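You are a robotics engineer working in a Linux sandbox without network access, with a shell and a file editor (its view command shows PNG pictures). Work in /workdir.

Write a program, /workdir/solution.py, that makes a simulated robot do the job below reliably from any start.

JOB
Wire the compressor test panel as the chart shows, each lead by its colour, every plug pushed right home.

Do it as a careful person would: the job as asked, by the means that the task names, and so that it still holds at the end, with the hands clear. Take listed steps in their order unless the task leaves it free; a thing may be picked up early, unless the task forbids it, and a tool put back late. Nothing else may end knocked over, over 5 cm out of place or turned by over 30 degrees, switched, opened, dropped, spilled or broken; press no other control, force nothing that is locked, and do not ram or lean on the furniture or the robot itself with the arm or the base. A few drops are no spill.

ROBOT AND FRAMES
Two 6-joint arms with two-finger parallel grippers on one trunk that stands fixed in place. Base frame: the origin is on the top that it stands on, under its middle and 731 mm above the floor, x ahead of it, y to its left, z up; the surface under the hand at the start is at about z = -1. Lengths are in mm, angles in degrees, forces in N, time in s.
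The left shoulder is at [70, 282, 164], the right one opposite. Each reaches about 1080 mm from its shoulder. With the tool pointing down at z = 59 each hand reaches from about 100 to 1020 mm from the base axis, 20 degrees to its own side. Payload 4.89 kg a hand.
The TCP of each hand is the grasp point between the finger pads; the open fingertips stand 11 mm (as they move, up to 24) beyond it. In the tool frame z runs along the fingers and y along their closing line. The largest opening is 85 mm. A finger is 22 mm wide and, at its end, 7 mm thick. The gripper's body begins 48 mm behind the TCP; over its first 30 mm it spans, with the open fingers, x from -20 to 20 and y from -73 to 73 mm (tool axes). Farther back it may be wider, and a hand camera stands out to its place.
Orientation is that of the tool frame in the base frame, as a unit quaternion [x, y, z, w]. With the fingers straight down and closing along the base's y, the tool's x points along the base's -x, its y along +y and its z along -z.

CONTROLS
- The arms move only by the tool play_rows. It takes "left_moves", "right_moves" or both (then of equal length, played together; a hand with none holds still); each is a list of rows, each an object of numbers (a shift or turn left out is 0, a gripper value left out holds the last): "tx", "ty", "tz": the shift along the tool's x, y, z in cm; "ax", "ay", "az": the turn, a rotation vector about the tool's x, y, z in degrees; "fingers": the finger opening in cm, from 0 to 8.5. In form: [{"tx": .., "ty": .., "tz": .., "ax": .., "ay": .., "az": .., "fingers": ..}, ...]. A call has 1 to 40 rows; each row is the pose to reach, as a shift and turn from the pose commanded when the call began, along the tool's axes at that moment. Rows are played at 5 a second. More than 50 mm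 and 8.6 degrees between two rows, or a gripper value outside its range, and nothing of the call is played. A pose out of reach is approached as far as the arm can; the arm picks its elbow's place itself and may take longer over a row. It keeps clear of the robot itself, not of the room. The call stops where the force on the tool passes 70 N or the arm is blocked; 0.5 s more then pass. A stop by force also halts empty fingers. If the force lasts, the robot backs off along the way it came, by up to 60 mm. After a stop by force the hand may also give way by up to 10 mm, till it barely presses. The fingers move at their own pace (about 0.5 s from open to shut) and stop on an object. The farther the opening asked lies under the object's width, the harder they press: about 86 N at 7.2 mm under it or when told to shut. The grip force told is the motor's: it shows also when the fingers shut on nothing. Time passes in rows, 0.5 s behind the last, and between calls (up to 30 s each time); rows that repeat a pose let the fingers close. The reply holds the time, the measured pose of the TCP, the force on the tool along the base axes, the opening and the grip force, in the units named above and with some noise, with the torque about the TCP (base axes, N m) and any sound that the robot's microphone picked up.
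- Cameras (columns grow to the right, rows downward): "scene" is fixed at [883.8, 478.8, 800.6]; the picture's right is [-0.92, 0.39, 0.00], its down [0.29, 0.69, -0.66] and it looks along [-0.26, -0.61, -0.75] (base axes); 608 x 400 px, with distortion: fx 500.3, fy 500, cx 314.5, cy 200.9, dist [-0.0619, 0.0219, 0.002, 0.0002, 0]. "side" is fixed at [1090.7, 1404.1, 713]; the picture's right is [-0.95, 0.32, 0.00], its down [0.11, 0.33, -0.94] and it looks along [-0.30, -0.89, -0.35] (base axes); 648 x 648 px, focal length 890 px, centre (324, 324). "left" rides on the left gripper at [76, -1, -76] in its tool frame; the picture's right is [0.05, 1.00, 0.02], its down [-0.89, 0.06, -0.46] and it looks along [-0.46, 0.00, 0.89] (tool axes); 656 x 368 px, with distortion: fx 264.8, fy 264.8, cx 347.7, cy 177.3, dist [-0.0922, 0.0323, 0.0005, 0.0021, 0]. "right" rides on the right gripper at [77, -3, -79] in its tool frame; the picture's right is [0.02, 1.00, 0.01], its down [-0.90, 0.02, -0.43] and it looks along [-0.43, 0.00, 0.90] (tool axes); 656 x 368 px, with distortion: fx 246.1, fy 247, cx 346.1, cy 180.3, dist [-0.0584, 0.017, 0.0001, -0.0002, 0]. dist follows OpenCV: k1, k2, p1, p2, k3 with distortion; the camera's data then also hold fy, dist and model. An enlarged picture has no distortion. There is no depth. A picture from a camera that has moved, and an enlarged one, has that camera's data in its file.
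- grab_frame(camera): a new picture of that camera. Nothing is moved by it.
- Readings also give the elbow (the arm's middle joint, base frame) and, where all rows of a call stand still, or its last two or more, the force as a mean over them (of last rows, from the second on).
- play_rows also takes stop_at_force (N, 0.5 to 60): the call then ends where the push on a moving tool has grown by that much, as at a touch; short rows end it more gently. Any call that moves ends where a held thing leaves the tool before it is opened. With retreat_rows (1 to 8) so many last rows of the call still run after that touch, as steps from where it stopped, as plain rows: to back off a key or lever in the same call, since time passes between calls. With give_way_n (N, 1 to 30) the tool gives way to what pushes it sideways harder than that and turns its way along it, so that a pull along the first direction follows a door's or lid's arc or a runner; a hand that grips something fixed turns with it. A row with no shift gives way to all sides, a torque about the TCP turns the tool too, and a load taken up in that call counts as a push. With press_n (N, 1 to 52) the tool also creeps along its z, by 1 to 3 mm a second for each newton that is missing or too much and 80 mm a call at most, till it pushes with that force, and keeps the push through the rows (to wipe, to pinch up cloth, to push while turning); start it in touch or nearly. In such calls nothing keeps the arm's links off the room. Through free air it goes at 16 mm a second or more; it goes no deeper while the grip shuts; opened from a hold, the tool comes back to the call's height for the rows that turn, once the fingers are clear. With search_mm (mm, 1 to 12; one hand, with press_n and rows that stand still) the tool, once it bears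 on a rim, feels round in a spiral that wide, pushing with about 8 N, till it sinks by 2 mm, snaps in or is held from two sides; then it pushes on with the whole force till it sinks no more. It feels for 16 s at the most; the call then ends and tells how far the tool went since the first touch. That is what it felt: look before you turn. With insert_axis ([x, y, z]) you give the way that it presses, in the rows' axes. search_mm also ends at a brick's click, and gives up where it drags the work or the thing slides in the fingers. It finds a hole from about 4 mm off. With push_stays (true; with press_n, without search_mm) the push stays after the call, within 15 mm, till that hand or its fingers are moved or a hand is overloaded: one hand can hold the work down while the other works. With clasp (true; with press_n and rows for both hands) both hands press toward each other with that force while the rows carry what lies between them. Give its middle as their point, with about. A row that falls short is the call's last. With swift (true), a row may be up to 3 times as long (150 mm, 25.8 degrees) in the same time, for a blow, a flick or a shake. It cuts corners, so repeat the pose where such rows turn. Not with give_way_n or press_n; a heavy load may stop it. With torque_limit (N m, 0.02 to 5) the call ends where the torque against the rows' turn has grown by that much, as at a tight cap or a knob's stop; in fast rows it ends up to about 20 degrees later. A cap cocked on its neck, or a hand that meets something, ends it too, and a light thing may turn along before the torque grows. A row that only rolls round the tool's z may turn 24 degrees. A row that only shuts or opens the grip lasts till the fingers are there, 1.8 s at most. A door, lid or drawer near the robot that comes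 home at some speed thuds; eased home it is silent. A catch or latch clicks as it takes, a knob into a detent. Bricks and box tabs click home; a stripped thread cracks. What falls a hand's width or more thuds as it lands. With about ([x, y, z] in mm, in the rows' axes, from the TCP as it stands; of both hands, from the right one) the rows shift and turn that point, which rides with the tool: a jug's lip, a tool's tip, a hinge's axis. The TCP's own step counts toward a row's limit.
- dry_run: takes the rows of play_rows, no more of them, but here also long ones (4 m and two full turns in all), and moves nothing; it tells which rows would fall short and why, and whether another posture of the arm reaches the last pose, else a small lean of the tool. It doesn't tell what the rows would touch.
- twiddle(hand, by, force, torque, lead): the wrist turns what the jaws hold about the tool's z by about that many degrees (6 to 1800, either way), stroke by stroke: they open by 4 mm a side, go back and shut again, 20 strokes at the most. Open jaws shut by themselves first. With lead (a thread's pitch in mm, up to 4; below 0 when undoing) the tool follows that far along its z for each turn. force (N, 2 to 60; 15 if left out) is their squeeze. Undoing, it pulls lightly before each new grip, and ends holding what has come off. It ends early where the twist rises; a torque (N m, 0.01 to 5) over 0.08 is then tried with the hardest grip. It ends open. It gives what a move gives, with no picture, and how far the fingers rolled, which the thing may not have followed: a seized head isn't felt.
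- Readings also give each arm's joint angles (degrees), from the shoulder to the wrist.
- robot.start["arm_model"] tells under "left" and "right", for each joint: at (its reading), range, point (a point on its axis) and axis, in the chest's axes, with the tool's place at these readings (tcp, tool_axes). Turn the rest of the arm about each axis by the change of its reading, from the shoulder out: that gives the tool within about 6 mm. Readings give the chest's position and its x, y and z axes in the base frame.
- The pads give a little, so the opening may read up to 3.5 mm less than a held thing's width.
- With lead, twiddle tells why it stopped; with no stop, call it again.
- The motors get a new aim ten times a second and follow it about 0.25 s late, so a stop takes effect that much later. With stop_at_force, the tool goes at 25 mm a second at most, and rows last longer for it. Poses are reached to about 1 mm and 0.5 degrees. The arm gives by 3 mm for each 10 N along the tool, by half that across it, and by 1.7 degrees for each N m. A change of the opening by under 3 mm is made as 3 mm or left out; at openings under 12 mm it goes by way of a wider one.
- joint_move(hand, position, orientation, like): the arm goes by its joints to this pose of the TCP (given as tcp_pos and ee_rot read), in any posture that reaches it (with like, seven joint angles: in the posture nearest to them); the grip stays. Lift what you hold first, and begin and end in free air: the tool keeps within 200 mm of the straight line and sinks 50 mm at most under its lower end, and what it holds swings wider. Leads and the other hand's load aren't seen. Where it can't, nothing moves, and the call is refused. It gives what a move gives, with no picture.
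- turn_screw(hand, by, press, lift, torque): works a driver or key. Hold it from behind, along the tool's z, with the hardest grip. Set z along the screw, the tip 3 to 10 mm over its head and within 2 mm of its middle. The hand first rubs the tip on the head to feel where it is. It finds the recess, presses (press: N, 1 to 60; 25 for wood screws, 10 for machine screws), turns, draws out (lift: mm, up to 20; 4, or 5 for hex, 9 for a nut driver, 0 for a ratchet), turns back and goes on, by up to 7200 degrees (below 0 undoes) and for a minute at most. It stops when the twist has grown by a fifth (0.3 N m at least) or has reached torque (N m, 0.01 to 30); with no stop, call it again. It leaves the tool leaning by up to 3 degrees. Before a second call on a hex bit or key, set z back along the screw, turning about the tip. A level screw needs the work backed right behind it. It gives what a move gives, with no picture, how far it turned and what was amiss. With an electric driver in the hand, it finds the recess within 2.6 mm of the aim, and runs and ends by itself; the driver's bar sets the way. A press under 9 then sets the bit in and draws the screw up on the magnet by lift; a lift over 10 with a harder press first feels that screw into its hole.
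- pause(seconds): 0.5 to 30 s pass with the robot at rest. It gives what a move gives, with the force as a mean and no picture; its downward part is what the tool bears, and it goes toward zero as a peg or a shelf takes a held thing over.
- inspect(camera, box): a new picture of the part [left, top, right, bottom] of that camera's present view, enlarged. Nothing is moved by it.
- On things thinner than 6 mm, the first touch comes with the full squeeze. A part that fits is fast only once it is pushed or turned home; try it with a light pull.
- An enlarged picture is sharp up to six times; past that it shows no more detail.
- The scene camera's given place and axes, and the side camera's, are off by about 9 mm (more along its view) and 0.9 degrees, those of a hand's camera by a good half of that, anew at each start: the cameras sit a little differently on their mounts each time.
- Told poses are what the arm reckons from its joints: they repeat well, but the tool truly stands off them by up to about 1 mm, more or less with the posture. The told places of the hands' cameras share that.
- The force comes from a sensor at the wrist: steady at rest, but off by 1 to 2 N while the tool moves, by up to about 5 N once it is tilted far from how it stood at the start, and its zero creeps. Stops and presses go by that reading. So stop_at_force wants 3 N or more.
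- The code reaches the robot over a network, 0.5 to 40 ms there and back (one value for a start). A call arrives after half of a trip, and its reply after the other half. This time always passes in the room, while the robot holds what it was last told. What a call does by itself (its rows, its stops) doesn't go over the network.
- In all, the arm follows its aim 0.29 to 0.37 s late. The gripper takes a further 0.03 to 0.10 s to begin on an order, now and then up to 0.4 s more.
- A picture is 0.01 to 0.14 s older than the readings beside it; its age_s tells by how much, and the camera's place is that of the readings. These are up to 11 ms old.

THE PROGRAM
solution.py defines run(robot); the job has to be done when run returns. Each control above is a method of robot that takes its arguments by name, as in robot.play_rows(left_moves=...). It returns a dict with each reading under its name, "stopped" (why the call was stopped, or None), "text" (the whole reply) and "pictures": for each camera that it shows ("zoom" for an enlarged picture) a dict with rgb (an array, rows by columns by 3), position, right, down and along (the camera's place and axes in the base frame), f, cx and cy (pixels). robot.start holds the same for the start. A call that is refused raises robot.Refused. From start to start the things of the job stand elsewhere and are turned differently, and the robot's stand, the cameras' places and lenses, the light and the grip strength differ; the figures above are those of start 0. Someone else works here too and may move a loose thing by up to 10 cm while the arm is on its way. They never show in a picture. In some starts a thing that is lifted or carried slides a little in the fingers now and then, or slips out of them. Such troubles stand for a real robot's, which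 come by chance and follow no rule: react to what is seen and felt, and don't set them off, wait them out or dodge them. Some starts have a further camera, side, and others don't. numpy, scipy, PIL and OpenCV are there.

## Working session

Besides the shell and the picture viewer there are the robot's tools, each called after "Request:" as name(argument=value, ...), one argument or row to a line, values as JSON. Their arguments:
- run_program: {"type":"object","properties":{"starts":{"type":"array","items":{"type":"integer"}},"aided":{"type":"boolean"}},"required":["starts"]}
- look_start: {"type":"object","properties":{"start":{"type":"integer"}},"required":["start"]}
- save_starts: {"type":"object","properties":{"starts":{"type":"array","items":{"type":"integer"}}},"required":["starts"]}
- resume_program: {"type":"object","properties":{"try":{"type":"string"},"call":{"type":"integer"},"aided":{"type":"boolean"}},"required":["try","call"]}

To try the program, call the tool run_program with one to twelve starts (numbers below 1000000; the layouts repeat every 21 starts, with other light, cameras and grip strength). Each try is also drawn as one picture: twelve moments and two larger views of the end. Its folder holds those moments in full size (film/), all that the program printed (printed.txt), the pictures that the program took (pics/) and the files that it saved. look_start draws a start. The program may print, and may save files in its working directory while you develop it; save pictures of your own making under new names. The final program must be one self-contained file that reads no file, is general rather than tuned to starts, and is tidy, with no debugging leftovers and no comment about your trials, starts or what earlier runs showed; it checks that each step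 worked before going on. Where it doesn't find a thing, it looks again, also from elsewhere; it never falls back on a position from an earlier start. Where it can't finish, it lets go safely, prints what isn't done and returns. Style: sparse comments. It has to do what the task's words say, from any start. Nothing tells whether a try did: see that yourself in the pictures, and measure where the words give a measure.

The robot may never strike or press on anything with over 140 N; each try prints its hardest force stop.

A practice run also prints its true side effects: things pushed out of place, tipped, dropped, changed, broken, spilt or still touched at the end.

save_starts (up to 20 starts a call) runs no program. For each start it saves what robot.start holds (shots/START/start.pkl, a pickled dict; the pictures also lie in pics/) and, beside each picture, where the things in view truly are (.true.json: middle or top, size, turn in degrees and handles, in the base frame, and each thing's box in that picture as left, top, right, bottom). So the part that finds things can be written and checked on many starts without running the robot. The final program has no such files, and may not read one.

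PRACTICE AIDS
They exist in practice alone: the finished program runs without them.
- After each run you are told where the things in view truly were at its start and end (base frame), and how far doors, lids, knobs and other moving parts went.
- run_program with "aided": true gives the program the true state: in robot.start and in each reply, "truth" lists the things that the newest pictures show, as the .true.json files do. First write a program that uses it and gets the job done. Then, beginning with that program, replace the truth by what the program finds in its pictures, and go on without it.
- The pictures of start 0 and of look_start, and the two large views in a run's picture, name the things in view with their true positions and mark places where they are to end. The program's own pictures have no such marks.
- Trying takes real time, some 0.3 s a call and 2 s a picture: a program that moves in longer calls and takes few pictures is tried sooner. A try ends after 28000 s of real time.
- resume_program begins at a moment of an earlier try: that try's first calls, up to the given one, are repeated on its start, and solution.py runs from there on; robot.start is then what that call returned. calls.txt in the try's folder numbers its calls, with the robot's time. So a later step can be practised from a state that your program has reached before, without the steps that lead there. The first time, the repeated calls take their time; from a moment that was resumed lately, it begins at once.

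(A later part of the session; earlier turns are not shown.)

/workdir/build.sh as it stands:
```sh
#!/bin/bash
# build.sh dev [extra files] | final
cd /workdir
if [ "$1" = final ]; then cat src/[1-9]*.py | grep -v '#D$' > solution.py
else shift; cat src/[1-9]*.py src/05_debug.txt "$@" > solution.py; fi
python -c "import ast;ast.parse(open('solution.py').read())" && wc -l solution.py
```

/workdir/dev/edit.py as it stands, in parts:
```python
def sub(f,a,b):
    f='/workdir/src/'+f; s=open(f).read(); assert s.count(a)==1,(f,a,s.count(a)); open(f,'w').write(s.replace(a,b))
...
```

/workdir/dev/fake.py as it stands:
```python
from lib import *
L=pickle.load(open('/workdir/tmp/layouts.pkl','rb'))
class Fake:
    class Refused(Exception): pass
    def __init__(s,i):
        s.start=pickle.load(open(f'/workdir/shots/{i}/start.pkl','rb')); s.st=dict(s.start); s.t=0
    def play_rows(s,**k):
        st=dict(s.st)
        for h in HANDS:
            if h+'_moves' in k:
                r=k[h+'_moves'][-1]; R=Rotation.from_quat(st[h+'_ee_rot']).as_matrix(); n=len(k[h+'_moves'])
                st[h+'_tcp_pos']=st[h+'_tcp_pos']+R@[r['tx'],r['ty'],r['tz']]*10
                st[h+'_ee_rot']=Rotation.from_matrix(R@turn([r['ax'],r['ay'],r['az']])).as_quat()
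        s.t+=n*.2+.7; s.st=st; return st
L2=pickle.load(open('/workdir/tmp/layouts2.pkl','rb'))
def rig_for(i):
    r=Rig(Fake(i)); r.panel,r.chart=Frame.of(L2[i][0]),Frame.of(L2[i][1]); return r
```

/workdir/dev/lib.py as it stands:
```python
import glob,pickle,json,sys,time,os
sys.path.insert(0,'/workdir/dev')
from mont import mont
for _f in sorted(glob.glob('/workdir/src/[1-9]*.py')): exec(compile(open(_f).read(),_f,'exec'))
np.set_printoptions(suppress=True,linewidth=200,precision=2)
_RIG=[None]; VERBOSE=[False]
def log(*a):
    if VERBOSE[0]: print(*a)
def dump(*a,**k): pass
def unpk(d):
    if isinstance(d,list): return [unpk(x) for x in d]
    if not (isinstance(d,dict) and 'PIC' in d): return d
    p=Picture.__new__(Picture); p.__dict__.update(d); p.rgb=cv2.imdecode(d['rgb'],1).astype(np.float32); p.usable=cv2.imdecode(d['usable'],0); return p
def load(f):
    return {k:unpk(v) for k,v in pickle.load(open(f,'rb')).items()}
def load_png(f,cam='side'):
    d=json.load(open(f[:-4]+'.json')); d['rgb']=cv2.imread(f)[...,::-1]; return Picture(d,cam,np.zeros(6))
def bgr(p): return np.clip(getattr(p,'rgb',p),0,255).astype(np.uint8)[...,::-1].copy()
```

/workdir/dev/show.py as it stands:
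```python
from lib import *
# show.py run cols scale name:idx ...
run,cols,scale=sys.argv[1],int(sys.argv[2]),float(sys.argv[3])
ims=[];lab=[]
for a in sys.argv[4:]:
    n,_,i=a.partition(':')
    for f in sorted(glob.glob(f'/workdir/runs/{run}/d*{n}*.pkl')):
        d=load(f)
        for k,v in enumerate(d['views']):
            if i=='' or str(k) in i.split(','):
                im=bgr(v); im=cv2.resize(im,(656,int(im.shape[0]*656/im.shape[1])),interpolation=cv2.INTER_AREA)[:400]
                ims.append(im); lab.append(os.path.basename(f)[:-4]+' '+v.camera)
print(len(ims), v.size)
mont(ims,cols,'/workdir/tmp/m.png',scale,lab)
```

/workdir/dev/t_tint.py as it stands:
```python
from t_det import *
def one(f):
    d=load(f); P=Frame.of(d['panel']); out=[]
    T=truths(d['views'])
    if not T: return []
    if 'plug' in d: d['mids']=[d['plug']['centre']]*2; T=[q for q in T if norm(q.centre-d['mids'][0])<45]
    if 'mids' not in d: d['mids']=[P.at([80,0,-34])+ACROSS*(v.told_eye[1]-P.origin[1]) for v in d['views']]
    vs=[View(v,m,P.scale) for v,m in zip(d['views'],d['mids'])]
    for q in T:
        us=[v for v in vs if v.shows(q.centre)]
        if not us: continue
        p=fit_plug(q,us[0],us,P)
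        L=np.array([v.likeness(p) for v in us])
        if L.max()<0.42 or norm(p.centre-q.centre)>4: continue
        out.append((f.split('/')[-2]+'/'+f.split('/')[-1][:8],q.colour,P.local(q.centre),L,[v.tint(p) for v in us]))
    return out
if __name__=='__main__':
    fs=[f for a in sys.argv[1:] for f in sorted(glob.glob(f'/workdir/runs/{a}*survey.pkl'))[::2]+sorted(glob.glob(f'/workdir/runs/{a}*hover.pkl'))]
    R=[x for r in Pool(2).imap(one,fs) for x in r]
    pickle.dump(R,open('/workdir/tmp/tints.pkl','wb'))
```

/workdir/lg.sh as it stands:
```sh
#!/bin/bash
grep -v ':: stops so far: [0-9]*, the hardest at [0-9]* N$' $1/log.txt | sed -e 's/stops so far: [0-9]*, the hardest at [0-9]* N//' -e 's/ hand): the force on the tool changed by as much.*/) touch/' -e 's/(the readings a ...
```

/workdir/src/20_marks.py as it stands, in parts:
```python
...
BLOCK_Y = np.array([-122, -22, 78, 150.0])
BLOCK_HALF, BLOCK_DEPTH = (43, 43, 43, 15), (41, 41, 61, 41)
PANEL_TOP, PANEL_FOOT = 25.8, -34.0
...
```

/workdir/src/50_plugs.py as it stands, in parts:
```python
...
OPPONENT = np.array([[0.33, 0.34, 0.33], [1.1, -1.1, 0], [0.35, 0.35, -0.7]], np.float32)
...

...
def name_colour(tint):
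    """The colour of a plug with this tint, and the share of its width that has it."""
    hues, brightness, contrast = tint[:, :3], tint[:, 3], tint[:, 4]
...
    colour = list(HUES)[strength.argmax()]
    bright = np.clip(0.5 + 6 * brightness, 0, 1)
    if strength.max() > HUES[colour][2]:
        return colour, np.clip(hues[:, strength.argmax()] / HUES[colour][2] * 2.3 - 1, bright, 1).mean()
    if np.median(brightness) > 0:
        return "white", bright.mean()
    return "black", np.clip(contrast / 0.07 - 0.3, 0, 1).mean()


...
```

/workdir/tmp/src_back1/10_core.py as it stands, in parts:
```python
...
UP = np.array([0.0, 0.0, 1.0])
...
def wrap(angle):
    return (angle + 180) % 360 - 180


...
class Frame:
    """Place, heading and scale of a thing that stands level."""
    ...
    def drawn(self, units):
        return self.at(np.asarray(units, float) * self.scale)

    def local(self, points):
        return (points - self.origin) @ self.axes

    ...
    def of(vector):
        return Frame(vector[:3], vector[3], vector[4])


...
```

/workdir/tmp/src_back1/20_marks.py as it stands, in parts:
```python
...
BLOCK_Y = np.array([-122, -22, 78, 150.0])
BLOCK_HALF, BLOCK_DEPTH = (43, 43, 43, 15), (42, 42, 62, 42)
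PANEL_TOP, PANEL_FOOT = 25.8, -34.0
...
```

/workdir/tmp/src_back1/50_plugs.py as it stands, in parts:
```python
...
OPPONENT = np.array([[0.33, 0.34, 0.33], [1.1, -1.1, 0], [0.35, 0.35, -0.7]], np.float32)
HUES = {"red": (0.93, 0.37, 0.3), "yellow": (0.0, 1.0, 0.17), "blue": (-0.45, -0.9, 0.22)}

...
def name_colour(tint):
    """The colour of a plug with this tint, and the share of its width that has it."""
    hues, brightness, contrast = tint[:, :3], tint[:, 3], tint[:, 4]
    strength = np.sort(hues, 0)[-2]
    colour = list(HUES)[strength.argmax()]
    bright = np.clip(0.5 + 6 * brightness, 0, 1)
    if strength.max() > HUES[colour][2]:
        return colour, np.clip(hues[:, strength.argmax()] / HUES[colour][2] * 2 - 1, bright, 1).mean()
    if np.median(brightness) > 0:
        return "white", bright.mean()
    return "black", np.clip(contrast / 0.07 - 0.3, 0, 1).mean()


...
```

```bash
cd /workdir/dev && grep -n "0.9 \* across" ../src/50_plugs.py && cat > e1.py <<'EOF'
from edit import *
sub('50_plugs.py','''HUES = {"red": (0.93, 0.37, 0.3), "yellow": (0.0, 1.0, 0.17), "blue": (-0.45, -0.9, 0.22)}''',
'''HUES = {"red": (0.93, 0.37, 0.36), "yellow": (0.0, 1.0, 0.22), "blue": (-0.45, -0.9, 0.21)}''')
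sub('50_plugs.py','''    strength = np.sort(hues, 0)[-2]
''','''    # Bright plugs keep their hue only at the rims; dark ones take on the hue of their neighbours.
    strength = np.sort(hues + 0.2 * np.minimum(brightness, 0)[:, None], 0)[-2:].mean(0)
''')
sub('50_plugs.py','''hues[:, strength.argmax()] / HUES[colour][2] * 2 - 1''','''hues[:, strength.argmax()] / HUES[colour][2] * 2.3 - 1''')
sub('20_marks.py','(42, 42, 62, 42)','(41, 41, 61, 41)')
EOF
python e1.py; python t_seat.py '014*/' '021*/' '024*/'; python t_det.py 3 '024*/' '021*/' | cut -c1-220
```

```text
118:                        (grid(plug.centre, 0.9 * across, plug.way * self.scale, 11, 19),
black 140 Counter({'black': 140}) [0.38 0.41 0.55] [0.43 0.49 0.59] [-1.37 -0.67 -0.09]
red 205 Counter({'red': 205}) [0.53 0.57 0.63] [0.54 0.59 0.64] [-1.37 -0.57  1.3 ]
yellow 97 Counter({'yellow': 97}) [0.53 0.55 0.63] [0.53 0.56 0.65] [-1.22 -0.54  0.22]
blue 153 Counter({'blue': 153}) [0.5  0.55 0.62] [0.51 0.56 0.63] [-1.41 -0.35  0.99]
white 146 Counter({'white': 146}) [0.48 0.52 0.57] [0.51 0.55 0.62] [-0.8  -0.26  1.14]
start1d002 5.3s (0.6, 'black') (0.66, 'black') FP yel0.50@107,158,-14(e22) MISS
start1d009 6.1s (0.62, 'black') (0.65, 'black') FP yel0.76@102,164,-12(e25) MISS
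start1d018 6.0s (0.87, 'blue') (0.87, 'yellow') FP yel0.45@109,168,-22(e16) MISS
start1d027 6.3s (0.81, 'blue') (0.89, 'white') FP MISS
start1d036 5.5s FP bla0.37@106,105,-32(e97) MISS
start15d006 6.2s (0.62, 'black') (0.69, 'black') FP bla0.53@160,96,-42(e92) MISS
start15d016 6.3s (0.74, 'black') (0.79, 'blue') FP bla0.39@21,235,-53(e57) bla0.37@51,236,-52(e51) MISS
start15d025 6.4s (0.8, 'white') (0.81, 'blue') FP red0.44@80,-121,-27(e73) red0.44@74,-117,-15(e63) bla0.41@80,237,-52(e78) MISS
start15d034 6.7s (0.88, 'white') FP blu0.59@148,55,-41(e142) red0.48@81,-107,-17(e71) red0.47@81,-122,-29(e74) MISS
start5d004 6.9s (0.65, 'black') (0.68, 'black') FP bla0.58@168,149,-39(e82) bla0.38@140,227,-46(e45) bla0.38@172,225,-37(e71) MISS
start5d012 7.3s (0.64, 'black') (0.67, 'black') FP bla0.50@165,146,-33(e82) yel0.45@59,226,-45(e16) bla0.40@181,228,-28(e82) MISS
start5d021 7.5s (0.86, 'yellow') (0.87, 'white') FP bla0.39@-20,-213,3(e44) bla0.38@-23,-80,-33(e51) MISS
start5d030 6.8s (0.88, 'white') (0.89, 'white') FP bla0.36@133,43,-51(e132) MISS
start0d002 5.6s (0.63, 'black') (0.66, 'black') FP red0.52@196,-116,-36(e109) bla0.37@110,132,-42(e74) MISS
start0d009 6.7s (0.75, 'black') (0.76, 'black') FP bla0.47@122,237,-36(e72) bla0.43@-3,235,-45(e78) bla0.42@40,237,-32(e55) MISS
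start0d018 6.7s (0.84, 'yellow') (0.87, 'blue') FP bla0.45@43,236,-45(e54) bla0.43@86,239,-33(e63) bla0.40@123,240,-29(e72) MISS
start0d028 6.5s (0.83, 'blue') (0.87, 'white') FP bla0.46@37,239,-31(e135) bla0.44@150,-54,-34(e142) bla0.43@135,240,-28(e102) MISS
start0d037 5.6s FP MISS
start12d006 6.2s (0.73, 'black') (0.77, 'red') FP blu0.54@39,242,0(e71) bla0.45@141,109,-33(e28) bla0.41@116,239,-13(e77) MISS
start12d015 6.4s (0.77, 'yellow') (0.82, 'black') FP bla0.69@113,109,-26(e7) bla0.36@48,242,-1(e66) MISS ('black', array([113., 106., -33.]))
start12d024 6.3s (0.68, 'black') (0.81, 'yellow') FP bla0.40@119,240,-16(e79) bla0.38@148,-50,-38(e130) yel0.36@78,165,-37(e18) MISS
start12d033 6.4s (0.69, 'yellow') (0.82, 'white') FP bla0.37@56,240,-55(e51) bla0.36@123,240,-16(e86) MISS
start12d042 6.4s (0.77, 'yellow') (0.84, 'yellow') FP bla0.40@116,230,-8(e90) bla0.40@180,236,-30(e134) bla0.39@144,233,-18(e106) MISS
start12d051 6.6s (0.88, 'blue') FP bla0.43@115,230,-7(e67) MISS
start18d004 6.2s (0.65, 'black') (0.65, 'black') FP bla0.47@156,-225,-42(e89) red0.45@96,-162,10(e44) bla0.43@117,-223,-32(e63) MISS
start18d012 6.3s (0.65, 'black') (0.7, 'black') FP yel0.56@114,-91,-33(e6) bla0.48@156,-223,-34(e88) bla0.46@129,-222,-21(e70) MISS ('yellow', array([108., -92., -35.]))
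start18d021 6.5s (0.63, 'black') (0.71, 'black') FP bla0.42@139,-211,4(e75) bla0.38@132,-213,-31(e63) bla0.38@-2,-201,-34(e66) MISS
start18d030 6.9s (0.63, 'black') (0.71, 'black') FP bla0.39@111,29,-9(e102) MISS
start18d039 6.0s FP bla0.38@30,-225,-42(e66) MISS
```

```bash
cd /workdir && ./build.sh dev
```

```text
1971 solution.py
```

Request:
run_program(
  starts=[44,46,48,50,51,55],
  aided=true,
)

```text
start 44: the program ran to its end; ended at 625 s after 327 calls; force stops 0; side effects: none; picture: runs/025_start44/film.png
truly, at the start (base frame, mm): black test lead middle [654.0, 137.0, 9.0]; black bullet plug middle [578.0, 89.0, 12.0], turned 122.0 degrees; black bullet plug middle [548.0, 135.0, 12.0], turned 107.0 degrees; red test lead middle [625.0, -141.0, 9.0]; red bullet plug middle [524.0, -189.0, 12.0], turned 110.0 degrees; red bullet plug middle [537.0, -125.0, 12.0], turned 93.0 degrees; yellow test lead middle [629.0, 243.0, 7.0]; yellow bullet plug middle [550.0, 174.0, 12.0], turned 103.0 degrees; yellow bullet plug middle [544.0, 219.0, 12.0], turned 135.0 degrees; blue test lead middle [604.0, -47.0, 9.0]; blue bullet plug middle [510.0, -123.0, 12.0], turned 148.0 degrees; blue bullet plug middle [568.0, -84.0, 12.0], turned 137.0 degrees; white test lead middle [635.0, 29.0, 9.0]; white bullet plug middle [520.0, 15.0, 12.0], turned 99.0 degrees; white bullet plug middle [563.0, 51.0, 12.0], turned 90.0 degrees; compressor test panel middle [435.0, 5.0, 40.0], turned 95.0 degrees
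truly, at the end (base frame, mm): black test lead middle [570.0, -94.0, 26.0]; black bullet plug middle [486.0, -157.0, 46.0], turned 97.0 degrees; black bullet plug middle [474.0, -44.0, 45.0], turned 96.0 degrees; red test lead middle [567.0, -61.0, 25.0]; red bullet plug middle [483.0, -125.0, 45.0], turned 97.0 degrees; red bullet plug middle [470.0, -13.0, 45.0], turned 96.0 degrees; yellow test lead middle [556.0, -4.0, 25.0]; yellow bullet plug middle [479.0, -94.0, 45.0], turned 97.0 degrees; yellow bullet plug middle [461.0, 68.0, 45.0], turned 96.0 degrees; blue test lead middle [551.0, 77.0, 24.0]; blue bullet plug middle [467.0, 19.0, 45.0], turned 97.0 degrees; blue bullet plug middle [458.0, 100.0, 45.0], turned 96.0 degrees; white test lead middle [543.0, 172.0, 26.0]; white bullet plug middle [454.0, 131.0, 45.0], turned 96.0 degrees; white bullet plug middle [449.0, 181.0, 45.0], turned 96.0 degrees; compressor test panel middle [419.0, 6.0, 40.0], turned 96.0 degrees
All plugs are home.

start 46: the program ran to its end; ended at 538 s after 297 calls; force stops 0; side effects: none; picture: runs/025_start46/film.png
truly, at the start (base frame, mm): black test lead middle [631.0, 50.0, 6.0]; black bullet plug middle [535.0, 6.0, 9.0], turned 91.0 degrees; black bullet plug middle [536.0, 81.0, 9.0], turned 84.0 degrees; red test lead middle [653.0, -239.0, 6.0]; red bullet plug middle [567.0, -253.0, 9.0], turned 71.0 degrees; red bullet plug middle [550.0, -203.0, 9.0], turned 92.0 degrees; yellow test lead middle [604.0, 128.0, 6.0]; yellow bullet plug middle [528.0, 135.0, 9.0], turned 44.0 degrees; yellow bullet plug middle [503.0, 165.0, 9.0], turned 92.0 degrees; blue test lead middle [610.0, -140.0, 6.0]; blue bullet plug middle [507.0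, -130.0, 9.0], turned 67.0 degrees; blue bullet plug middle [525.0, -118.0, 9.0], turned 95.0 degrees; white test lead middle [601.0, 13.0, 7.0]; white bullet plug middle [544.0, -81.0, 9.0], turned 125.0 degrees; white bullet plug middle [488.0, 27.0, 9.0], turned 115.0 degrees; compressor test panel middle [425.0, -53.0, 38.0], turned 95.0 degrees
truly, at the end (base frame, mm): black test lead middle [577.0, -160.0, 22.0]; black bullet plug middle [491.0, -226.0, 43.0], turned 95.0 degrees; black bullet plug middle [481.0, -108.0, 43.0], turned 95.0 degrees; red test lead middle [560.0, -129.0, 24.0]; red bullet plug middle [478.0, -75.0, 43.0], turned 95.0 degrees; red bullet plug middle [488.0, -193.0, 43.0], turned 96.0 degrees; yellow test lead middle [564.0, -74.0, 24.0]; yellow bullet plug middle [485.0, -160.0, 43.0], turned 96.0 degrees; yellow bullet plug middle [471.0, 10.0, 43.0], turned 95.0 degrees; blue test lead middle [564.0, 0.0, 23.0]; blue bullet plug middle [476.0, -42.0, 43.0], turned 95.0 degrees; blue bullet plug middle [468.0, 43.0, 43.0], turned 96.0 degrees; white test lead middle [555.0, 91.0, 26.0]; white bullet plug middle [465.0, 76.0, 43.0], turned 95.0 degrees; white bullet plug middle [460.0, 128.0, 43.0], turned 103.0 degrees; wiring chart middle [213.0, -99.0, 124.0], turned 84.0 degrees
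All plugs are home.

start 48: the program ran to its end; ended at 893 s after 493 calls; force stops 0; side effects: none; picture: runs/025_start48/film.png
truly, at the start (base frame, mm): black test lead middle [436.0, 174.0, 8.0]; black bullet plug middle [405.0, 75.0, 12.0], turned 171.0 degrees; black bullet plug middle [356.0, 119.0, 12.0], turned 130.0 degrees; red test lead middle [554.0, -122.0, 8.0]; red bullet plug middle [473.0, -185.0, 12.0], turned 89.0 degrees; red bullet plug middle [460.0, -135.0, 12.0], turned 129.0 degrees; yellow test lead middle [331.0, 249.0, 5.0]; yellow bullet plug middle [337.0, 160.0, 12.0], turned 159.0 degrees; yellow bullet plug middle [247.0, 163.0, 12.0], turned 138.0 degrees; blue test lead middle [490.0, -9.0, 8.0]; blue bullet plug middle [471.0, -69.0, 12.0], turned 135.0 degrees; blue bullet plug middle [399.0, -92.0, 12.0], turned 170.0 degrees; white test lead middle [464.0, 47.0, 8.0]; white bullet plug middle [393.0, -27.0, 12.0], turned 123.0 degrees; white bullet plug middle [360.0, 64.0, 12.0], turned 70.0 degrees; compressor test panel middle [303.0, -60.0, 43.0], turned 123.0 degrees
truly, at the end (base frame, mm): black test lead middle [489.0, -96.0, 31.0]; black bullet plug middle [379.0, -87.0, 48.0], turned 122.0 degrees; black bullet plug middle [447.0, -194.0, 48.0], turned -59.0 degrees; red test lead middle [460.0, -68.0, 27.0]; red bullet plug middle [360.0, -57.0, 48.0], turned 121.0 degrees; red bullet plug middle [428.0, -164.0, 49.0], turned 123.0 degrees; yellow test lead middle [432.0, -9.0, 30.0]; yellow bullet plug middle [409.0, -134.0, 49.0], turned 123.0 degrees; yellow bullet plug middle [310.0, 20.0, 48.0], turned 121.0 degrees; blue test lead middle [382.0, 75.0, 34.0]; blue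 bullet plug middle [291.0, 51.0, 48.0], turned -56.0 degrees; blue bullet plug middle [340.0, -26.0, 49.0], turned 123.0 degrees; white test lead middle [328.0, 153.0, 31.0]; white bullet plug middle [241.0, 128.0, 49.0], turned 127.0 degrees; white bullet plug middle [272.0, 81.0, 49.0], turned 123.0 degrees; compressor test panel middle [299.0, -62.0, 43.0], turned 123.0 degrees
All plugs are home.

start 50: the program ran to its end; ended at 658 s after 365 calls; force stops 1, the hardest at 70 N; side effects: none; picture: runs/025_start50/film.png
truly, at the start (base frame, mm): black test lead middle [427.0, 138.0, 14.0]; black bullet plug middle [367.0, 63.0, 17.0], turned 97.0 degrees; black bullet plug middle [328.0, 121.0, 17.0], turned 106.0 degrees; red test lead middle [576.0, -99.0, 14.0]; red bullet plug middle [488.0, -150.0, 17.0], turned 115.0 degrees; red bullet plug middle [491.0, -124.0, 17.0], turned 128.0 degrees; yellow test lead middle [343.0, 187.0, 15.0]; yellow bullet plug middle [258.0, 191.0, 17.0], turned 110.0 degrees; yellow bullet plug middle [257.0, 142.0, 17.0], turned 125.0 degrees; blue test lead middle [537.0, 2.0, 14.0]; blue bullet plug middle [490.0, -59.0, 17.0], turned 123.0 degrees; blue bullet plug middle [452.0, -69.0, 17.0], turned 133.0 degrees; white test lead middle [475.0, 87.0, 17.0]; white bullet plug middle [418.0, 30.0, 17.0], turned 116.0 degrees; white bullet plug middle [425.0, -2.0, 18.0], turned 148.0 degrees; compressor test panel middle [309.0, -58.0, 45.0], turned 130.0 degrees
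truly, at the end (base frame, mm): black test lead middle [480.0, -49.0, 31.0]; black bullet plug middle [451.0, -156.0, 49.0], turned 130.0 degrees; black bullet plug middle [380.0, -71.0, 49.0], turned 129.0 degrees; red test lead middle [464.0, -29.0, 30.0]; red bullet plug middle [431.0, -132.0, 49.0], turned 130.0 degrees; red bullet plug middle [361.0, -47.0, 49.0], turned 128.0 degrees; yellow test lead middle [419.0, 12.0, 36.0]; yellow bullet plug middle [310.0, 15.0, 49.0], turned -51.0 degrees; yellow bullet plug middle [411.0, -108.0, 49.0], turned 130.0 degrees; blue test lead middle [381.0, 72.0, 39.0]; blue bullet plug middle [290.0, 39.0, 49.0], turned -50.0 degrees; blue bullet plug middle [340.0, -23.0, 49.0], turned 129.0 degrees; white test lead middle [335.0, 129.0, 34.0]; white bullet plug middle [270.0, 63.0, 49.0], turned 129.0 degrees; white bullet plug middle [240.0, 102.0, 49.0], turned 130.0 degrees; compressor test panel middle [308.0, -58.0, 45.0], turned 130.0 degrees
Trying again: the fingers did not get hold of the white lead
All plugs are home.

start 51: the program ran to its end; ended at 568 s after 316 calls; force stops 0; side effects: none; picture: runs/025_start51/film.png
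truly, at the start (base frame, mm): black test lead middle [595.0, 15.0, 14.0]; black bullet plug middle [483.0, 28.0, 18.0], turned 69.0 degrees; black bullet plug middle [522.0, 56.0, 18.0], turned 74.0 degrees; red test lead middle [633.0, -218.0, 14.0]; red bullet plug middle [552.0, -246.0, 18.0], turned 91.0 degrees; red bullet plug middle [526.0, -228.0, 18.0], turned 94.0 degrees; yellow test lead middle [593.0, 153.0, 14.0]; yellow bullet plug middle [557.0, 141.0, 18.0], turned 84.0 degrees; yellow bullet plug middle [490.0, 81.0, 18.0], turned 148.0 degrees; blue test lead middle [605.0, -113.0, 14.0]; blue bullet plug middle [547.0, -180.0, 18.0], turned 146.0 degrees; blue bullet plug middle [505.0, -153.0, 18.0], turned 123.0 degrees; white test lead middle [617.0, -42.0, 14.0]; white bullet plug middle [528.0, -64.0, 18.0], turned 105.0 degrees; white bullet plug middle [512.0, -40.0, 18.0], turned 94.0 degrees; compressor test panel middle [419.0, -68.0, 49.0], turned 94.0 degrees
truly, at the end (base frame, mm): black test lead middle [573.0, -183.0, 31.0]; black bullet plug middle [488.0, -250.0, 54.0], turned 95.0 degrees; black bullet plug middle [479.0, -126.0, 53.0], turned 94.0 degrees; red test lead middle [570.0, -142.0, 31.0]; red bullet plug middle [484.0, -216.0, 54.0], turned 94.0 degrees; red bullet plug middle [475.0, -91.0, 53.0], turned 95.0 degrees; yellow test lead middle [553.0, -75.0, 42.0]; yellow bullet plug middle [468.0, -2.0, 54.0], turned -86.0 degrees; yellow bullet plug middle [481.0, -181.0, 54.0], turned 95.0 degrees; blue test lead middle [552.0, -6.0, 33.0]; blue bullet plug middle [465.0, 33.0, 54.0], turned 94.0 degrees; blue bullet plug middle [472.0, -56.0, 54.0], turned 95.0 degrees; white test lead middle [554.0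, 91.0, 32.0]; white bullet plug middle [464.0, 68.0, 54.0], turned 94.0 degrees; white bullet plug middle [458.0, 123.0, 54.0], turned 95.0 degrees; wiring chart middle [212.0, -134.0, 132.0], turned 84.0 degrees
Trying again: the fingers did not get hold of the red lead
All plugs are home.

start 55: the program ran to its end; ended at 558 s after 296 calls; force stops 0; side effects: none; picture: runs/025_start55/film.png
truly, at the start (base frame, mm): black test lead middle [610.0, -91.0, 10.0]; black bullet plug middle [517.0, -97.0, 13.0], turned 68.0 degrees; black bullet plug middle [525.0, -45.0, 13.0], turned 111.0 degrees; red test lead middle [546.0, -347.0, 10.0]; red bullet plug middle [443.0, -342.0, 13.0], turned 76.0 degrees; red bullet plug middle [461.0, -323.0, 13.0], turned 87.0 degrees; yellow test lead middle [599.0, -31.0, 12.0]; yellow bullet plug middle [486.0, -6.0, 13.0], turned 85.0 degrees; yellow bullet plug middle [543.0, 22.0, 13.0], turned 71.0 degrees; blue test lead middle [563.0, -247.0, 10.0]; blue bullet plug middle [464.0, -250.0, 13.0], turned 77.0 degrees; blue bullet plug middle [472.0, -229.0, 13.0], turned 87.0 degrees; white test lead middle [557.0, -174.0, 10.0]; white bullet plug middle [459.0, -141.0, 13.0], turned 51.0 degrees; white bullet plug middle [484.0, -135.0, 13.0], turned 83.0 degrees; wiring job board middle [498.0, -159.0, 1.0], turned 83.0 degrees
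truly, at the end (base frame, mm): black test lead middle [510.0, -280.0, 29.0]; black bullet plug middle [415.0, -317.0, 45.0], turned 84.0 degrees; black bullet plug middle [427.0, -206.0, 45.0], turned 84.0 degrees; red test lead middle [514.0, -242.0, 26.0]; red bullet plug middle [418.0, -286.0, 45.0], turned 84.0 degrees; red bullet plug middle [430.0, -175.0, 45.0], turned 85.0 degrees; yellow test lead middle [511.0, -181.0, 34.0]; yellow bullet plug middle [439.0, -96.0, 45.0], turned 42.0 degrees; yellow bullet plug middle [422.0, -255.0, 45.0], turned 84.0 degrees; blue test lead middle [521.0, -115.0, 26.0]; blue bullet plug middle [442.0, -64.0, 45.0], turned 84.0 degrees; blue bullet plug middle [433.0, -144.0, 45.0], turned 84.0 degrees; white test lead middle [538.0, -31.0, 30.0]; white bullet plug middle [446.0, -33.0, 45.0], turned 84.0 degrees; white bullet plug middle [451.0, 16.0, 46.0], turned 74.0 degrees; wiring chart middle [208.0, -123.0, 128.0], turned 85.0 degrees
All plugs are home.
```

```bash
cd /workdir; ./lg.sh runs/025_start48 150 | grep -E "grasp|FAIL|cannot|laid|landed|AGAIN|attempts|::" | grep -v "snap\|touch" | head -70
```

```text
37.9 grasp 339 white left None -360.0 -310.0 [ 73 72 -36] 0 plug 14.19 [-20 0 0] 20.74
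47.9 grasp 330 white left None -360.0 -310.0 [ 73 72 -36] 0 plug 5.0 [-21 0 0] 20.74
71.5 laid [ 84.94 -310. -28.26] -0.7 12.8
105.5 grasp 416 blue left None 320.0 270.0 [ 95 -98 -37] 0 plug 13.03 [45 0 0] 20.74
136.7 grasp 408 blue left None 320.0 270.0 [ 95 -98 -36] 0 plug 5.0 [45 0 0] 20.74
160.7 laid [ 84.22 270. -28.58] -0.2 12.8
196.7 grasp 338 red left 1 -80.0 -80.0 [ 50 -147 -37] 0 plug 8.66 [37 0 0] 20.74
226.9 grasp 350 red left 1 -80.0 -80.0 [ 51 -147 -36] 0 plug 20.49 [36 0 0] 20.74
264.4 grasp 157 red right 4 None -70.0 [143 -64 -35] 0 plug 36.9 [-76 0 0] 24.62
278.9 grasp 132 red right 4 None -70.0 [144 -65 -36] 0 plug 12.02 [-85 0 0] 20.74
306.4 grasp 422 black left 3 -230.0 -230.0 [118 58 -36] 0 plug 6.89 [76 0 0] 20.74
319.1 grasp 458 black left 3 -230.0 -230.0 [118 58 -37] 0 plug 5.0 [76 0 0] 20.74
359.6 grasp 300 black left 0 None -230.0 [ 73 -219 -37] 8 plug 18.92 [77 -8 1] 20.74
372.8 grasp 295 black left 0 None -230.0 [ 73 -219 -37] 0 plug 29.83 [77 0 0] 20.74
409.9 grasp 305 yellow left 2 60.0 60.0 [107 168 -36] 0 plug 12.65 [68 0 0] 20.74
432.2 grasp 298 yellow left 2 60.0 60.0 [107 168 -36] 0 plug 5.0 [68 0 0] 20.74
473.0 grasp 103 yellow right 6 None 60.0 [ 99 38 -36] 0 plug 8.1 [-33 0 0] 20.74
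485.6 grasp 100 yellow right 6 None 60.0 [100 38 -36] 0 plug 5.0 [-32 0 0] 20.74
509.5 grasp 246 blue right 5 150.0 150.0 [ 78 313 -48] 8 plug 14.22 [59 -6 3] 20.74
523.7 grasp 233 blue right 5 150.0 150.0 [ 79 312 -48] 0 plug 5.0 [60 0 0] 20.74
566.9 grasp 84 blue right 7 None 150.0 [120 141 -37] 0 plug 10.72 [-43 2 3] 20.74
580.0 grasp 78 blue right 7 None 150.0 [121 141 -37] 0 plug 5.0 [-44 0 0] 20.74
604.3 grasp 312 white left 8 210.0 210.0 [ 84 -308 -48] 0 plug 39.34 [25 2 -5] 24.62
615.8 grasp 205 white left 8 210.0 210.0 [ 84 -308 -47] 0 plug 17.74 [35 1 -2] 20.74
655.9 grasp 116 white left 9 None 210.0 [141 271 -47] 8 plug 22.32 [-7 0 3] 24.62
667.4 grasp 100 white left 9 None 210.0 [142 270 -46] 8 plug 6.62 [-19 0 0] 20.74
677.8 :: right hand out of reach, approached as far as the arm can: row 17 (row 17: the arm would meet the robot's body; short by 17.0 mm and 6.0 degr
678.8 :: right hand out of reach, approached as far as the arm can: row 1 (row 1: the arm would meet the robot's body; short by 33.0 mm and 3.0 degree
680.2 :: right hand out of reach, approached as far as the arm can: row 1 (row 1: the arm would meet the robot's body; short by 5.0 mm and 6.0 degrees
681.2 :: right hand out of reach, approached as far as the arm can: row 1 (row 1: the arm would meet the robot's body; short by 14.0 mm and 6.0 degree
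682.5 :: right hand out of reach, approached as far as the arm can: row 1 (row 1: the arm would meet the robot's body; short by 6.0 mm and 6.0 degrees
683.5 :: right hand out of reach, approached as far as the arm can: row 1 (row 1: the arm would meet the robot's body; short by 14.0 mm and 6.0 degree
687.4 laid [ 86.36 210. -15.69] 0.84 12.8
694.3 grasp 120 white left 9 None 210.0 [ 78 213 -36] 8 plug 26.42 [29 -4 7] 20.74
706.7 grasp 115 white left 9 None 210.0 [ 79 213 -36] 0 plug 25.45 [29 0 0] 19.34
716.5 :: right hand out of reach, approached as far as the arm can: row 13 (row 13: the arm would meet the robot's body; short by 13.0 mm and 1.0 degr
717.5 :: right hand out of reach, approached as far as the arm can: row 1 (row 1: the arm would meet the robot's body; short by 35.0 mm and 2.0 degree
718.9 :: right hand out of reach, approached as far as the arm can: row 1 (row 1: the arm would meet the robot's body; short by 45.0 mm and 5.0 degree
719.8 :: right hand out of reach, approached as far as the arm can: row 1 (row 1: the arm would meet the robot's body; short by 35.0 mm and 2.0 degree
721.3 :: right hand out of reach, approached as far as the arm can: row 1 (row 1: the arm would meet the robot's body; short by 37.0 mm and 2.0 degree
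722.2 :: right hand out of reach, approached as far as the arm can: row 1 (row 1: the arm would meet the robot's body; short by 44.0 mm and 1.0 degree
726.1 laid [ 84.72 210. -18.31] 0.42 12.8
733.6 grasp 297 white left 9 None 210.0 [ 77 212 -36] 32 plug 145.67 [ 30 -16 27] 20.74
745.4 grasp 290 white left 9 None 210.0 [ 78 212 -35] 32 plug 139.13 [ 30 -16 27] 19.34
756.4 cannot 5.18 [-0.27 0. 24.69] 182.26 39.51
761.5 laid [ 92.66 210. -16.08] 0.86 12.8
768.1 grasp 373 white right 9 None 210.0 [ 78 211 -37] 0 plug 283.6 [-13 0 0] 39.2
778.8 grasp 376 white right 9 None 210.0 [ 79 210 -37] 32 plug 224.47 [-13 7 31] 37.8
792.2 cannot 8.72 [ 2.38 0. 27.08] 53.39 40.81
797.5 laid [ 76.54 210. -15.39] -0.91 12.5
803.9 grasp 113 white left 9 None 210.0 [ 48 209 -37] 0 plug 23.64 [42 1 -1] 20.74
814.2 grasp 121 white left 9 None 210.0 [ 48 209 -35] 0 plug 31.11 [42 0 0] 20.74
823.7 :: right hand out of reach, approached as far as the arm can: row 13 (row 13: the arm would meet the robot's body; short by 11.0 mm and 1.0 degr
824.7 :: right hand out of reach, approached as far as the arm can: row 1 (row 1: the arm would meet the robot's body; short by 35.0 mm and 2.0 degree
826.1 :: right hand out of reach, approached as far as the arm can: row 1 (row 1: the arm would meet the robot's body; short by 43.0 mm and 4.0 degree
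827.0 :: right hand out of reach, approached as far as the arm can: row 1 (row 1: the arm would meet the robot's body; short by 35.0 mm and 2.0 degree
828.8 :: right hand out of reach, approached as far as the arm can: row 3 (row 3: the arm would meet the robot's body; short by 21.0 mm and 0.0 degree
829.8 :: right hand out of reach, approached as far as the arm can: row 1 (row 1: the arm would meet the robot's body; short by 26.0 mm and 0.0 degree
833.4 laid [ 84.55 210. -17.77] 1.49 12.8
842.1 grasp 386 white right 9 None 210.0 [ 78 210 -37] 0 plug 296.03 [72 0 0] 39.2
852.5 grasp 439 white right 9 None 210.0 [ 80 210 -37] 0 plug 349.44 [72 -1 0] 37.8
```

```bash
cd /workdir && ./lg.sh runs/025_start50 200 | grep -B7 -A3 -E "FAIL|70 N|passed" | head -60; echo; ./lg.sh runs/025_start51 200 | grep -B7 -A1 -E "FAIL" | head -30; echo; ./lg.sh runs/025_start44 150 | grep -E "panel|local|cannot|laid"
```

```text
531.2 loose whi0.89(133,265,-44,-24) whi0.84(96,249,-42,-16)
531.2 grasp 248 white right 8 190.0 190.0 [ 96 249 -42] 0 plug 26.73 [32 5 -7] 23.0
531.2 way 1 11 [235.89 500. 55.56 500. 36.13]
545.0 close [('white', 0.88, 2), ('white', 0.88, 3), ('white', 0.44, 27), ('white', 0.88, 2), ('black', 0.4, 11)]
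545.0 grasp 305 white right 8 190.0 190.0 [ 94 250 -40] 0 plug 83.51 [ 21 4 -10] 19.12
550.1 :: stopped in row 9 (right) touch
550.1 landed [ 0.17 0.1 7.63 -0.04 -0.14 0.13] [0.3 0.2 0.3] 18.9
550.7 :: stopped in row 1 (right hand): the force on the tool passed its limit at 70 N 
553.6 FAILED the fingers did not get hold of the white lead
554.4 way 1 14 [236.85 500. 45.89 500. 30.5 ]
558.3 seat T1 black 0.41 -0.66
558.3 loose whi0.89(133,266,-45,-23) whi0.82(96,249,-43,-15)

115.0 :: stopped in row 5 (left) touch
115.0 laid [ 85.01 350. -28.36] -0.48 12.4
121.0 loose whi0.94(90,412,-47,29) red0.91(78,-186,-35,-3) whi0.91(78,456,-46,-11) blu0.89(89,293,-48,25) red0.89(54,-167,-35,2) blu0.87(78,347,-46,-18) yel0.84(113,197,-36,-10) bla0.80(30,89,-36,-24)
121.0 grasp 414 red left 1 -70.0 -70.0 [ 54 -167 -35] 0 plug 109.68 [-23 0 0] 33.19
132.8 close [('red', 0.95, 1), ('red', 0.94, 0), ('red', 0.95, 31), ('red', 0.55, 8), ('red', 0.95, 0), ('red', 0.94, 0), ('red', 0.96, 31), ('red', 0.52, 7)]
132.8 grasp 411 red left 1 -70.0 -70.0 [ 54 -167 -36] 0 plug 105.88 [-23 0 0] 33.19
139.2 shut 14.74 [-0.3 0.4 -0.5]
143.4 FAILED the fingers did not get hold of the red lead
147.3 loose whi0.94(90,412,-46,29) whi0.91(78,456,-46,-12) blu0.90(89,293,-48,25) red0.90(52,-166,-36,-5) blu0.87(78,348,-47,-18) bla0.82(30,89,-36,-23) yel0.81(113,197,-36,-10) yel0.81(41,143,-36,53)

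92.0 laid [ 86.34 460. -24.79] -0.13 11.5
133.2 laid [ 86.85 340. -23.8 ] -1.77 11.2
174.6 local 3 [ 0.83 0.86 -0. 0.23 -0. ]
220.3 panel 41 [ 0.59 -0.64 0. -0.24 0. ]
267.6 panel 40 [-0.99 -0.83 -0.15 0.35 0. ]
305.4 panel 39 [-3.13 0.17 -0.03 0.22 0. ]
357.9 panel 41 [-1.78 1.19 -0.02 0.64 0. ]
395.8 panel 40 [-2.09 0.24 0.09 0.03 0. ]
465.1 panel 40 [-2.22 0.48 -0.01 0.53 0. ]
504.1 panel 41 [-1.71 0.92 -0.12 -0. 0. ]
557.7 panel 39 [-3.29 -0.21 0.04 -0.12 0. ]
597.0 panel 41 [-1. 0.81 0.07 -0.06 0. ]
```

```bash
cd /workdir && ./lg.sh runs/025_start44 150 | grep -E "push|back" | sed -n 14,30p; grep -h -E "^(677.8|678.8|716.5) " runs/025_start48/log.txt | cut -c1-420; ./lg.sh runs/025_start48 150 | grep -E "back|push|shut" | tail -22; ls runs/025_start50 | grep missed; grep -n -E "^(30[0-9]|29[5-9])" runs/025_start50/calls.txt | cut -c1-200; cd dev; python show.py 025_start50 2 1 missed
```

```text
260.9 push 10.75 0.63 [ 1.17 -0.88 1.1 ] [30.78 -0.28 -2.1 ] [-40.13 12.11 22.5 ]
262.0 push 15.55 -4.07 [-3.43 -0.7 1. ] [31.47 0.76 -4. ] [-41.66 9.33 17.9 ]
292.5 back [-0.34 -0.83 -0.72] [-0.96 -0.62 2.6 ] [65 29 2]
295.6 push 0 5.26 [ 5.59 -0.11 0.42] [ 7.61 0.92 -3.4 ] [ 0. 0. -0.2]
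296.9 push 5.6 2.89 [2.5 0.16 0.32] [16.48 0.12 -1.1 ] [-15.95 -0.97 6.1 ]
298.1 push 11.48 1.01 [0.33 0.56 0.42] [29.38 -1.55 -5.7 ] [-30.89 -2.93 8.6 ]
299.4 push 16.63 -3.51 [-3.39 0.5 0.62] [33.5 -0.42 -6.7 ] [-37.81 -5.12 11.8 ]
343.9 back [ 1.01 -0.21 1.51] [-0.02 -0.2 -0.3 ] [65 29 2]
346.9 push 0 5.97 [ 5.72 -0.16 0.28] [ 9.35 -0.98 -3.2 ] [-4.83 -1.15 0.7 ]
348.2 push 5.16 4.38 [3.93 0.01 0.48] [20.51 -0.83 -7.1 ] [-16.49 -2.26 3.5 ]
349.3 push 10.03 2.66 [1.64 0.22 0.88] [ 27.77 -0.61 -11.7 ] [-27.65 -3.52 3.3 ]
350.5 push 15.59 -0.01 [-1.41 0.91 0.88] [35.62 0.66 -7.7 ] [-41.26 -4.05 9. ]
351.8 push 20.69 -1.61 [-3.1 1.07 0.68] [ 48.73 0.13 -12.9 ] [-48.9 -3.02 8. ]
382.9 back [0.04 0.35 0.93] [ 0.48 -0.25 -0.1 ] [66 29 3]
385.9 push 0 5.46 [ 5.51 -0.12 0.1 ] [ 8.22 -0.26 -3.6 ] [-2.35 -0.36 0.5 ]
387.2 push 5.45 3.63 [ 2.9 -0.14 0.2 ] [17.91 -2.79 -3.1 ] [-18.41 -1.98 4.8 ]
388.5 push 10.97 2.27 [1.54 0.3 0.6 ] [29.02 -4.17 -5.4 ] [-30.29 -2.13 7.3 ]
677.8 1341   :: right hand out of reach, approached as far as the arm can: row 17 (row 17: the arm would meet the robot's body; short by 17.0 mm and 6.0 degrees)
677.8 1341   back [  2.08 -12.95  64.84] [0.77 1.76 0.8 ] [ 32  -8 -43]
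677.8 1342   held 0.85 [0.29 0.   0.23] -2.85 [33  4 12]
678.8 1344   :: right hand out of reach, approached as far as the arm can: row 1 (row 1: the arm would meet the robot's body; short by 33.0 mm and 3.0 degrees)
716.5 1417   :: right hand out of reach, approached as far as the arm can: row 13 (row 13: the arm would meet the robot's body; short by 13.0 mm and 1.0 degrees)
716.5 1417   back [-13.08  14.78 140.61] [0.39 1.17 0.9 ] [  2  -8 -43]
716.5 1417   held 0.71 [ 0.07 -0.   -0.2 ] -0.05 [28  4  2]
716.5 1418   local 3 [ 1.21  0.47 -0.    0.15 -0.  ]
680.2 back [ 2.81 -25.58 64.94] [0.69 1.82 0.8 ] [ 2 -8 -43]
682.5 back [ 2.81 -25.58 64.94] [0.38 1.89 1.1 ] [ 2 -8 -43]
712.6 shut 10.04 [-0.4 -0.3 -0.1]
716.5 back [-13.08 14.78 140.61] [0.39 1.17 0.9 ] [ 2 -8 -43]
718.9 back [-13.07 14.42 140.61] [0.39 1.17 0.9 ] [ 2 -8 -43]
721.3 back [-13.64 12.8 132.11] [0.2 1.06 0.8 ] [ 2 -12 -36]
751.8 shut 10.04 [-0.2 -1.4 0.2]
756.4 back [-0.34 -0.71 -0.23] [-0.06 0.28 -0.3 ] [ 62 0 -18]
785.5 shut 9.81 [ 0.7 -0.9 1.3]
792.2 back [-1.36 0.28 -0.63] [-4.71 -0.32 0.6 ] [ 32 12 -20]
819.8 shut 10.04 [-0.4 -0.8 0.3]
823.7 back [-11.67 15.28 138.51] [0.74 0.6 0.5 ] [ 2 -8 -43]
826.1 back [-11.75 14.97 138.31] [1.34 1.16 1.1 ] [ 2 -8 -43]
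828.8 back [ 6.51 0.27 52.71] [1.04 0.88 1.2 ] [ 2 -12 -36]
858.3 shut 10.04 [ 0.4 -0.3 1.7]
864.2 back [ 0.21 -0.57 -0.78] [ 1.93 0.79 -1.2 ] [ 2 -8 -43]
867.2 push 0 11.55 [ 8.87 -0.05 1.65] [21.99 0.43 -1.9 ] [-10.24 1.79 -0.7 ]
871.2 push 0 9.55 [ 8.93 -0.33 1.25] [21.9 0.85 -3.8 ] [-11.58 1.94 -0.9 ]
875.2 push 0 6.24 [ 6.24 1.03 -0.25] [14.53 4.36 -6.1 ] [-6.02 3.02 3.5 ]
876.2 push 3.87 4.27 [4.38 1.27 0.05] [21.44 2.92 -5.8 ] [-15.39 2.47 2. ]
877.3 push 8.51 3.31 [3.53 0.87 0.65] [31.75 6.06 -9.2 ] [-24.49 1.4 1.5 ]
878.4 push 13.07 0.68 [0.9 0.65 0.95] [35.86 4.51 -7.9 ] [-32.22 2.3 1. ]
d037_missed.pkl
295:295 531.3 s inspect
296:296 531.4 s inspect
297:297 531.4 s inspect
298:298 531.4 s inspect
299:299 531.5 s inspect
300:300 543.8 s play_rows
301:301 543.8 s inspect
302:302 545.0 s play_rows
303:303 545.1 s inspect
304:304 547.6 s play_rows
305:305 550.1 s play_rows
306:306 550.1 s inspect
307:307 550.1 s inspect
308:308 550.7 s play_rows
309:309 553.6 s play_rows
2 [608 397]
```

View /workdir/tmp/m.png

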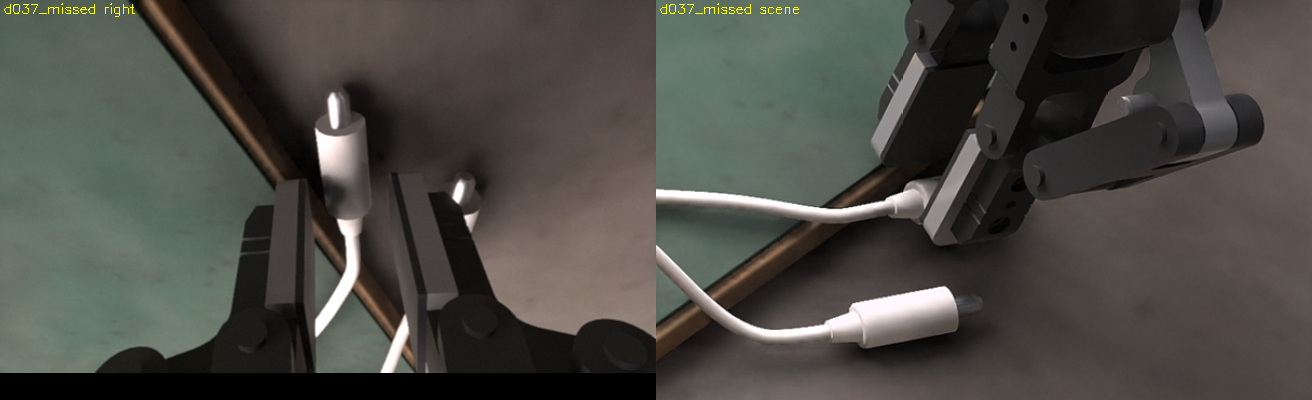

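```bash
cd /workdir/dev && cat > t_x.py <<'EOF'
from fake import *
for k in range(20):
    P=Frame.of(L2[k][0]); got=None
    for kk in (k,k+21):
        for f in glob.glob(f'/workdir/shots/{kk}/pics/*.true.json'):
            t=json.load(open(f)); t=t if isinstance(t,list) else t.get('things',t)
            for x in t:
                if 'board' in x['name']: got=x
    if got: print(k,round(P.scale,2),P.local(np.array(got['centre'])).round(),got['size'],round(wrap(got['yaw']-90-P.yaw),1), 'top',round(P.drawn(UP*PANEL_FOOT)[2]-got['centre'][2],1))
EOF
python t_x.py; ls; cat main_touch.py | head -50
```

```text
0 1.18 [ 74.  -1. -46.] [470.0, 330.0, 12.0] -0.0 top 6.4
7 1.14 [ 76.  -1. -44.] [470.0, 330.0, 12.0] -0.2 top 5.5
11 1.11 [ 76.  -0. -44.] [470.0, 330.0, 12.0] -0.5 top 6.5
18 1.18 [ 74.  -0. -47.] [470.0, 330.0, 12.0] 0.2 top 6.6
base0.py
chart0.py
e1.py
edit.py
fake.py
lib.py
main_aided.py
main_hoist.py
main_outline.py
main_press.py
main_survey.py
main_touch.py
main_touch2.py
mont.py
ortho.py
reach.py
show.py
survey.py
t_back.py
t_board.py
t_col.py
t_col2.py
t_det.py
t_dims.py
t_edge.py
t_flow.py
t_h.py
t_held.py
t_inks.py
t_lanes.py
t_motion.py
t_plan.py
t_plugs.py
t_reach.py
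t_seat.py
t_table.py
t_tint.py
t_top.py
t_touch.py
t_x.py
words0.py


def run(robot):
    rig = Rig(robot)
    get_bearings(rig)
    withdraw(rig)
    rest = dict(rig.aim)
    out = []
    def marks():
        res = {}
        for cam in rig.fixed_cameras:
            p = rig.shoot(cam, chart_corners(rig.chart))
            for i, m in enumerate(CHART_LABELS):
                q = m.find(p, rig.chart, 22)
                if q is not None: res[cam, i] = q * norm(rig.chart.origin - p.told_eye) / p.focal[0]
        return res
    def moved(a, b):
        d = sorted(norm(a[k] - b[k]) for k in a if k in b)
        return (d[int(len(d) * 0.6)] if d else -1), len(d)
    first = marks()
    for hand, headings in (('right', (-14, -4, 6, 18, 30)), ('left', (-46, -38, -30))):
        arm = rig.arms[hand]
        for hd in headings:
            ahead = rot('z', hd) @ OUT; inward = -SIDE[hand] * np.cross(UP, ahead)
            poses = np.array([np.r_[(arm.base + 134 * inward + r * ahead)[:2], 170, hd, 0, 0] for r in np.arange(420, 880, 2.0)])
            balls, radii, ok, _ = arm.posture(poses)
            gap = (chart_distance(balls, rig.chart) - radii)[:, :27].min(1)
            rest_gap = (chart_distance(balls, rig.chart) - radii)[:, 27:].min(1)
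            use = ok & (rest_gap > 10)
            poses, gap = poses[use], gap[use]
            if not len(gap) or gap.min() > 0 or gap[0] < 4: log('skip', hand, hd); continue
            idx = sorted({int(np.argmax(gap <= g)) for g in np.arange(10, -26, -2.0) if gap.min() <= g})
            other = OTHER[hand]
            wait = np.array([330, SIDE[other] * 560, 380, 0, 0, 0])
            try:
                rig.travel({hand: [poses[max(idx[0] - 10, 0)]], other: [wait]})
            except Failed:
                log('noway', hand, hd); continue
            base = marks(); trace = []
            log('drift', moved(first, base))
            for i in idx:
                rig.move(hand, poses[i], stride=12, rest=1)
                d, n = moved(base, marks())
                trace.append((round(float(gap[i]), 1), round(float(d), 1), n))
                out.append(dict(hand=hand, hd=hd, joints=rig.state[hand + '_joint angles'], d=d, n=n, gap=gap[i], chart=rig.chart.vector(), base=arm.base, pose=rig.measured(hand)))
                if d > 1.2: break
            log(hand, hd, trace)
            rig.move(hand, poses[max(idx[0] - 10, 0)], stride=12)
            pickle.dump(out, open('touch.pkl', 'wb'))
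    withdraw(rig)
```

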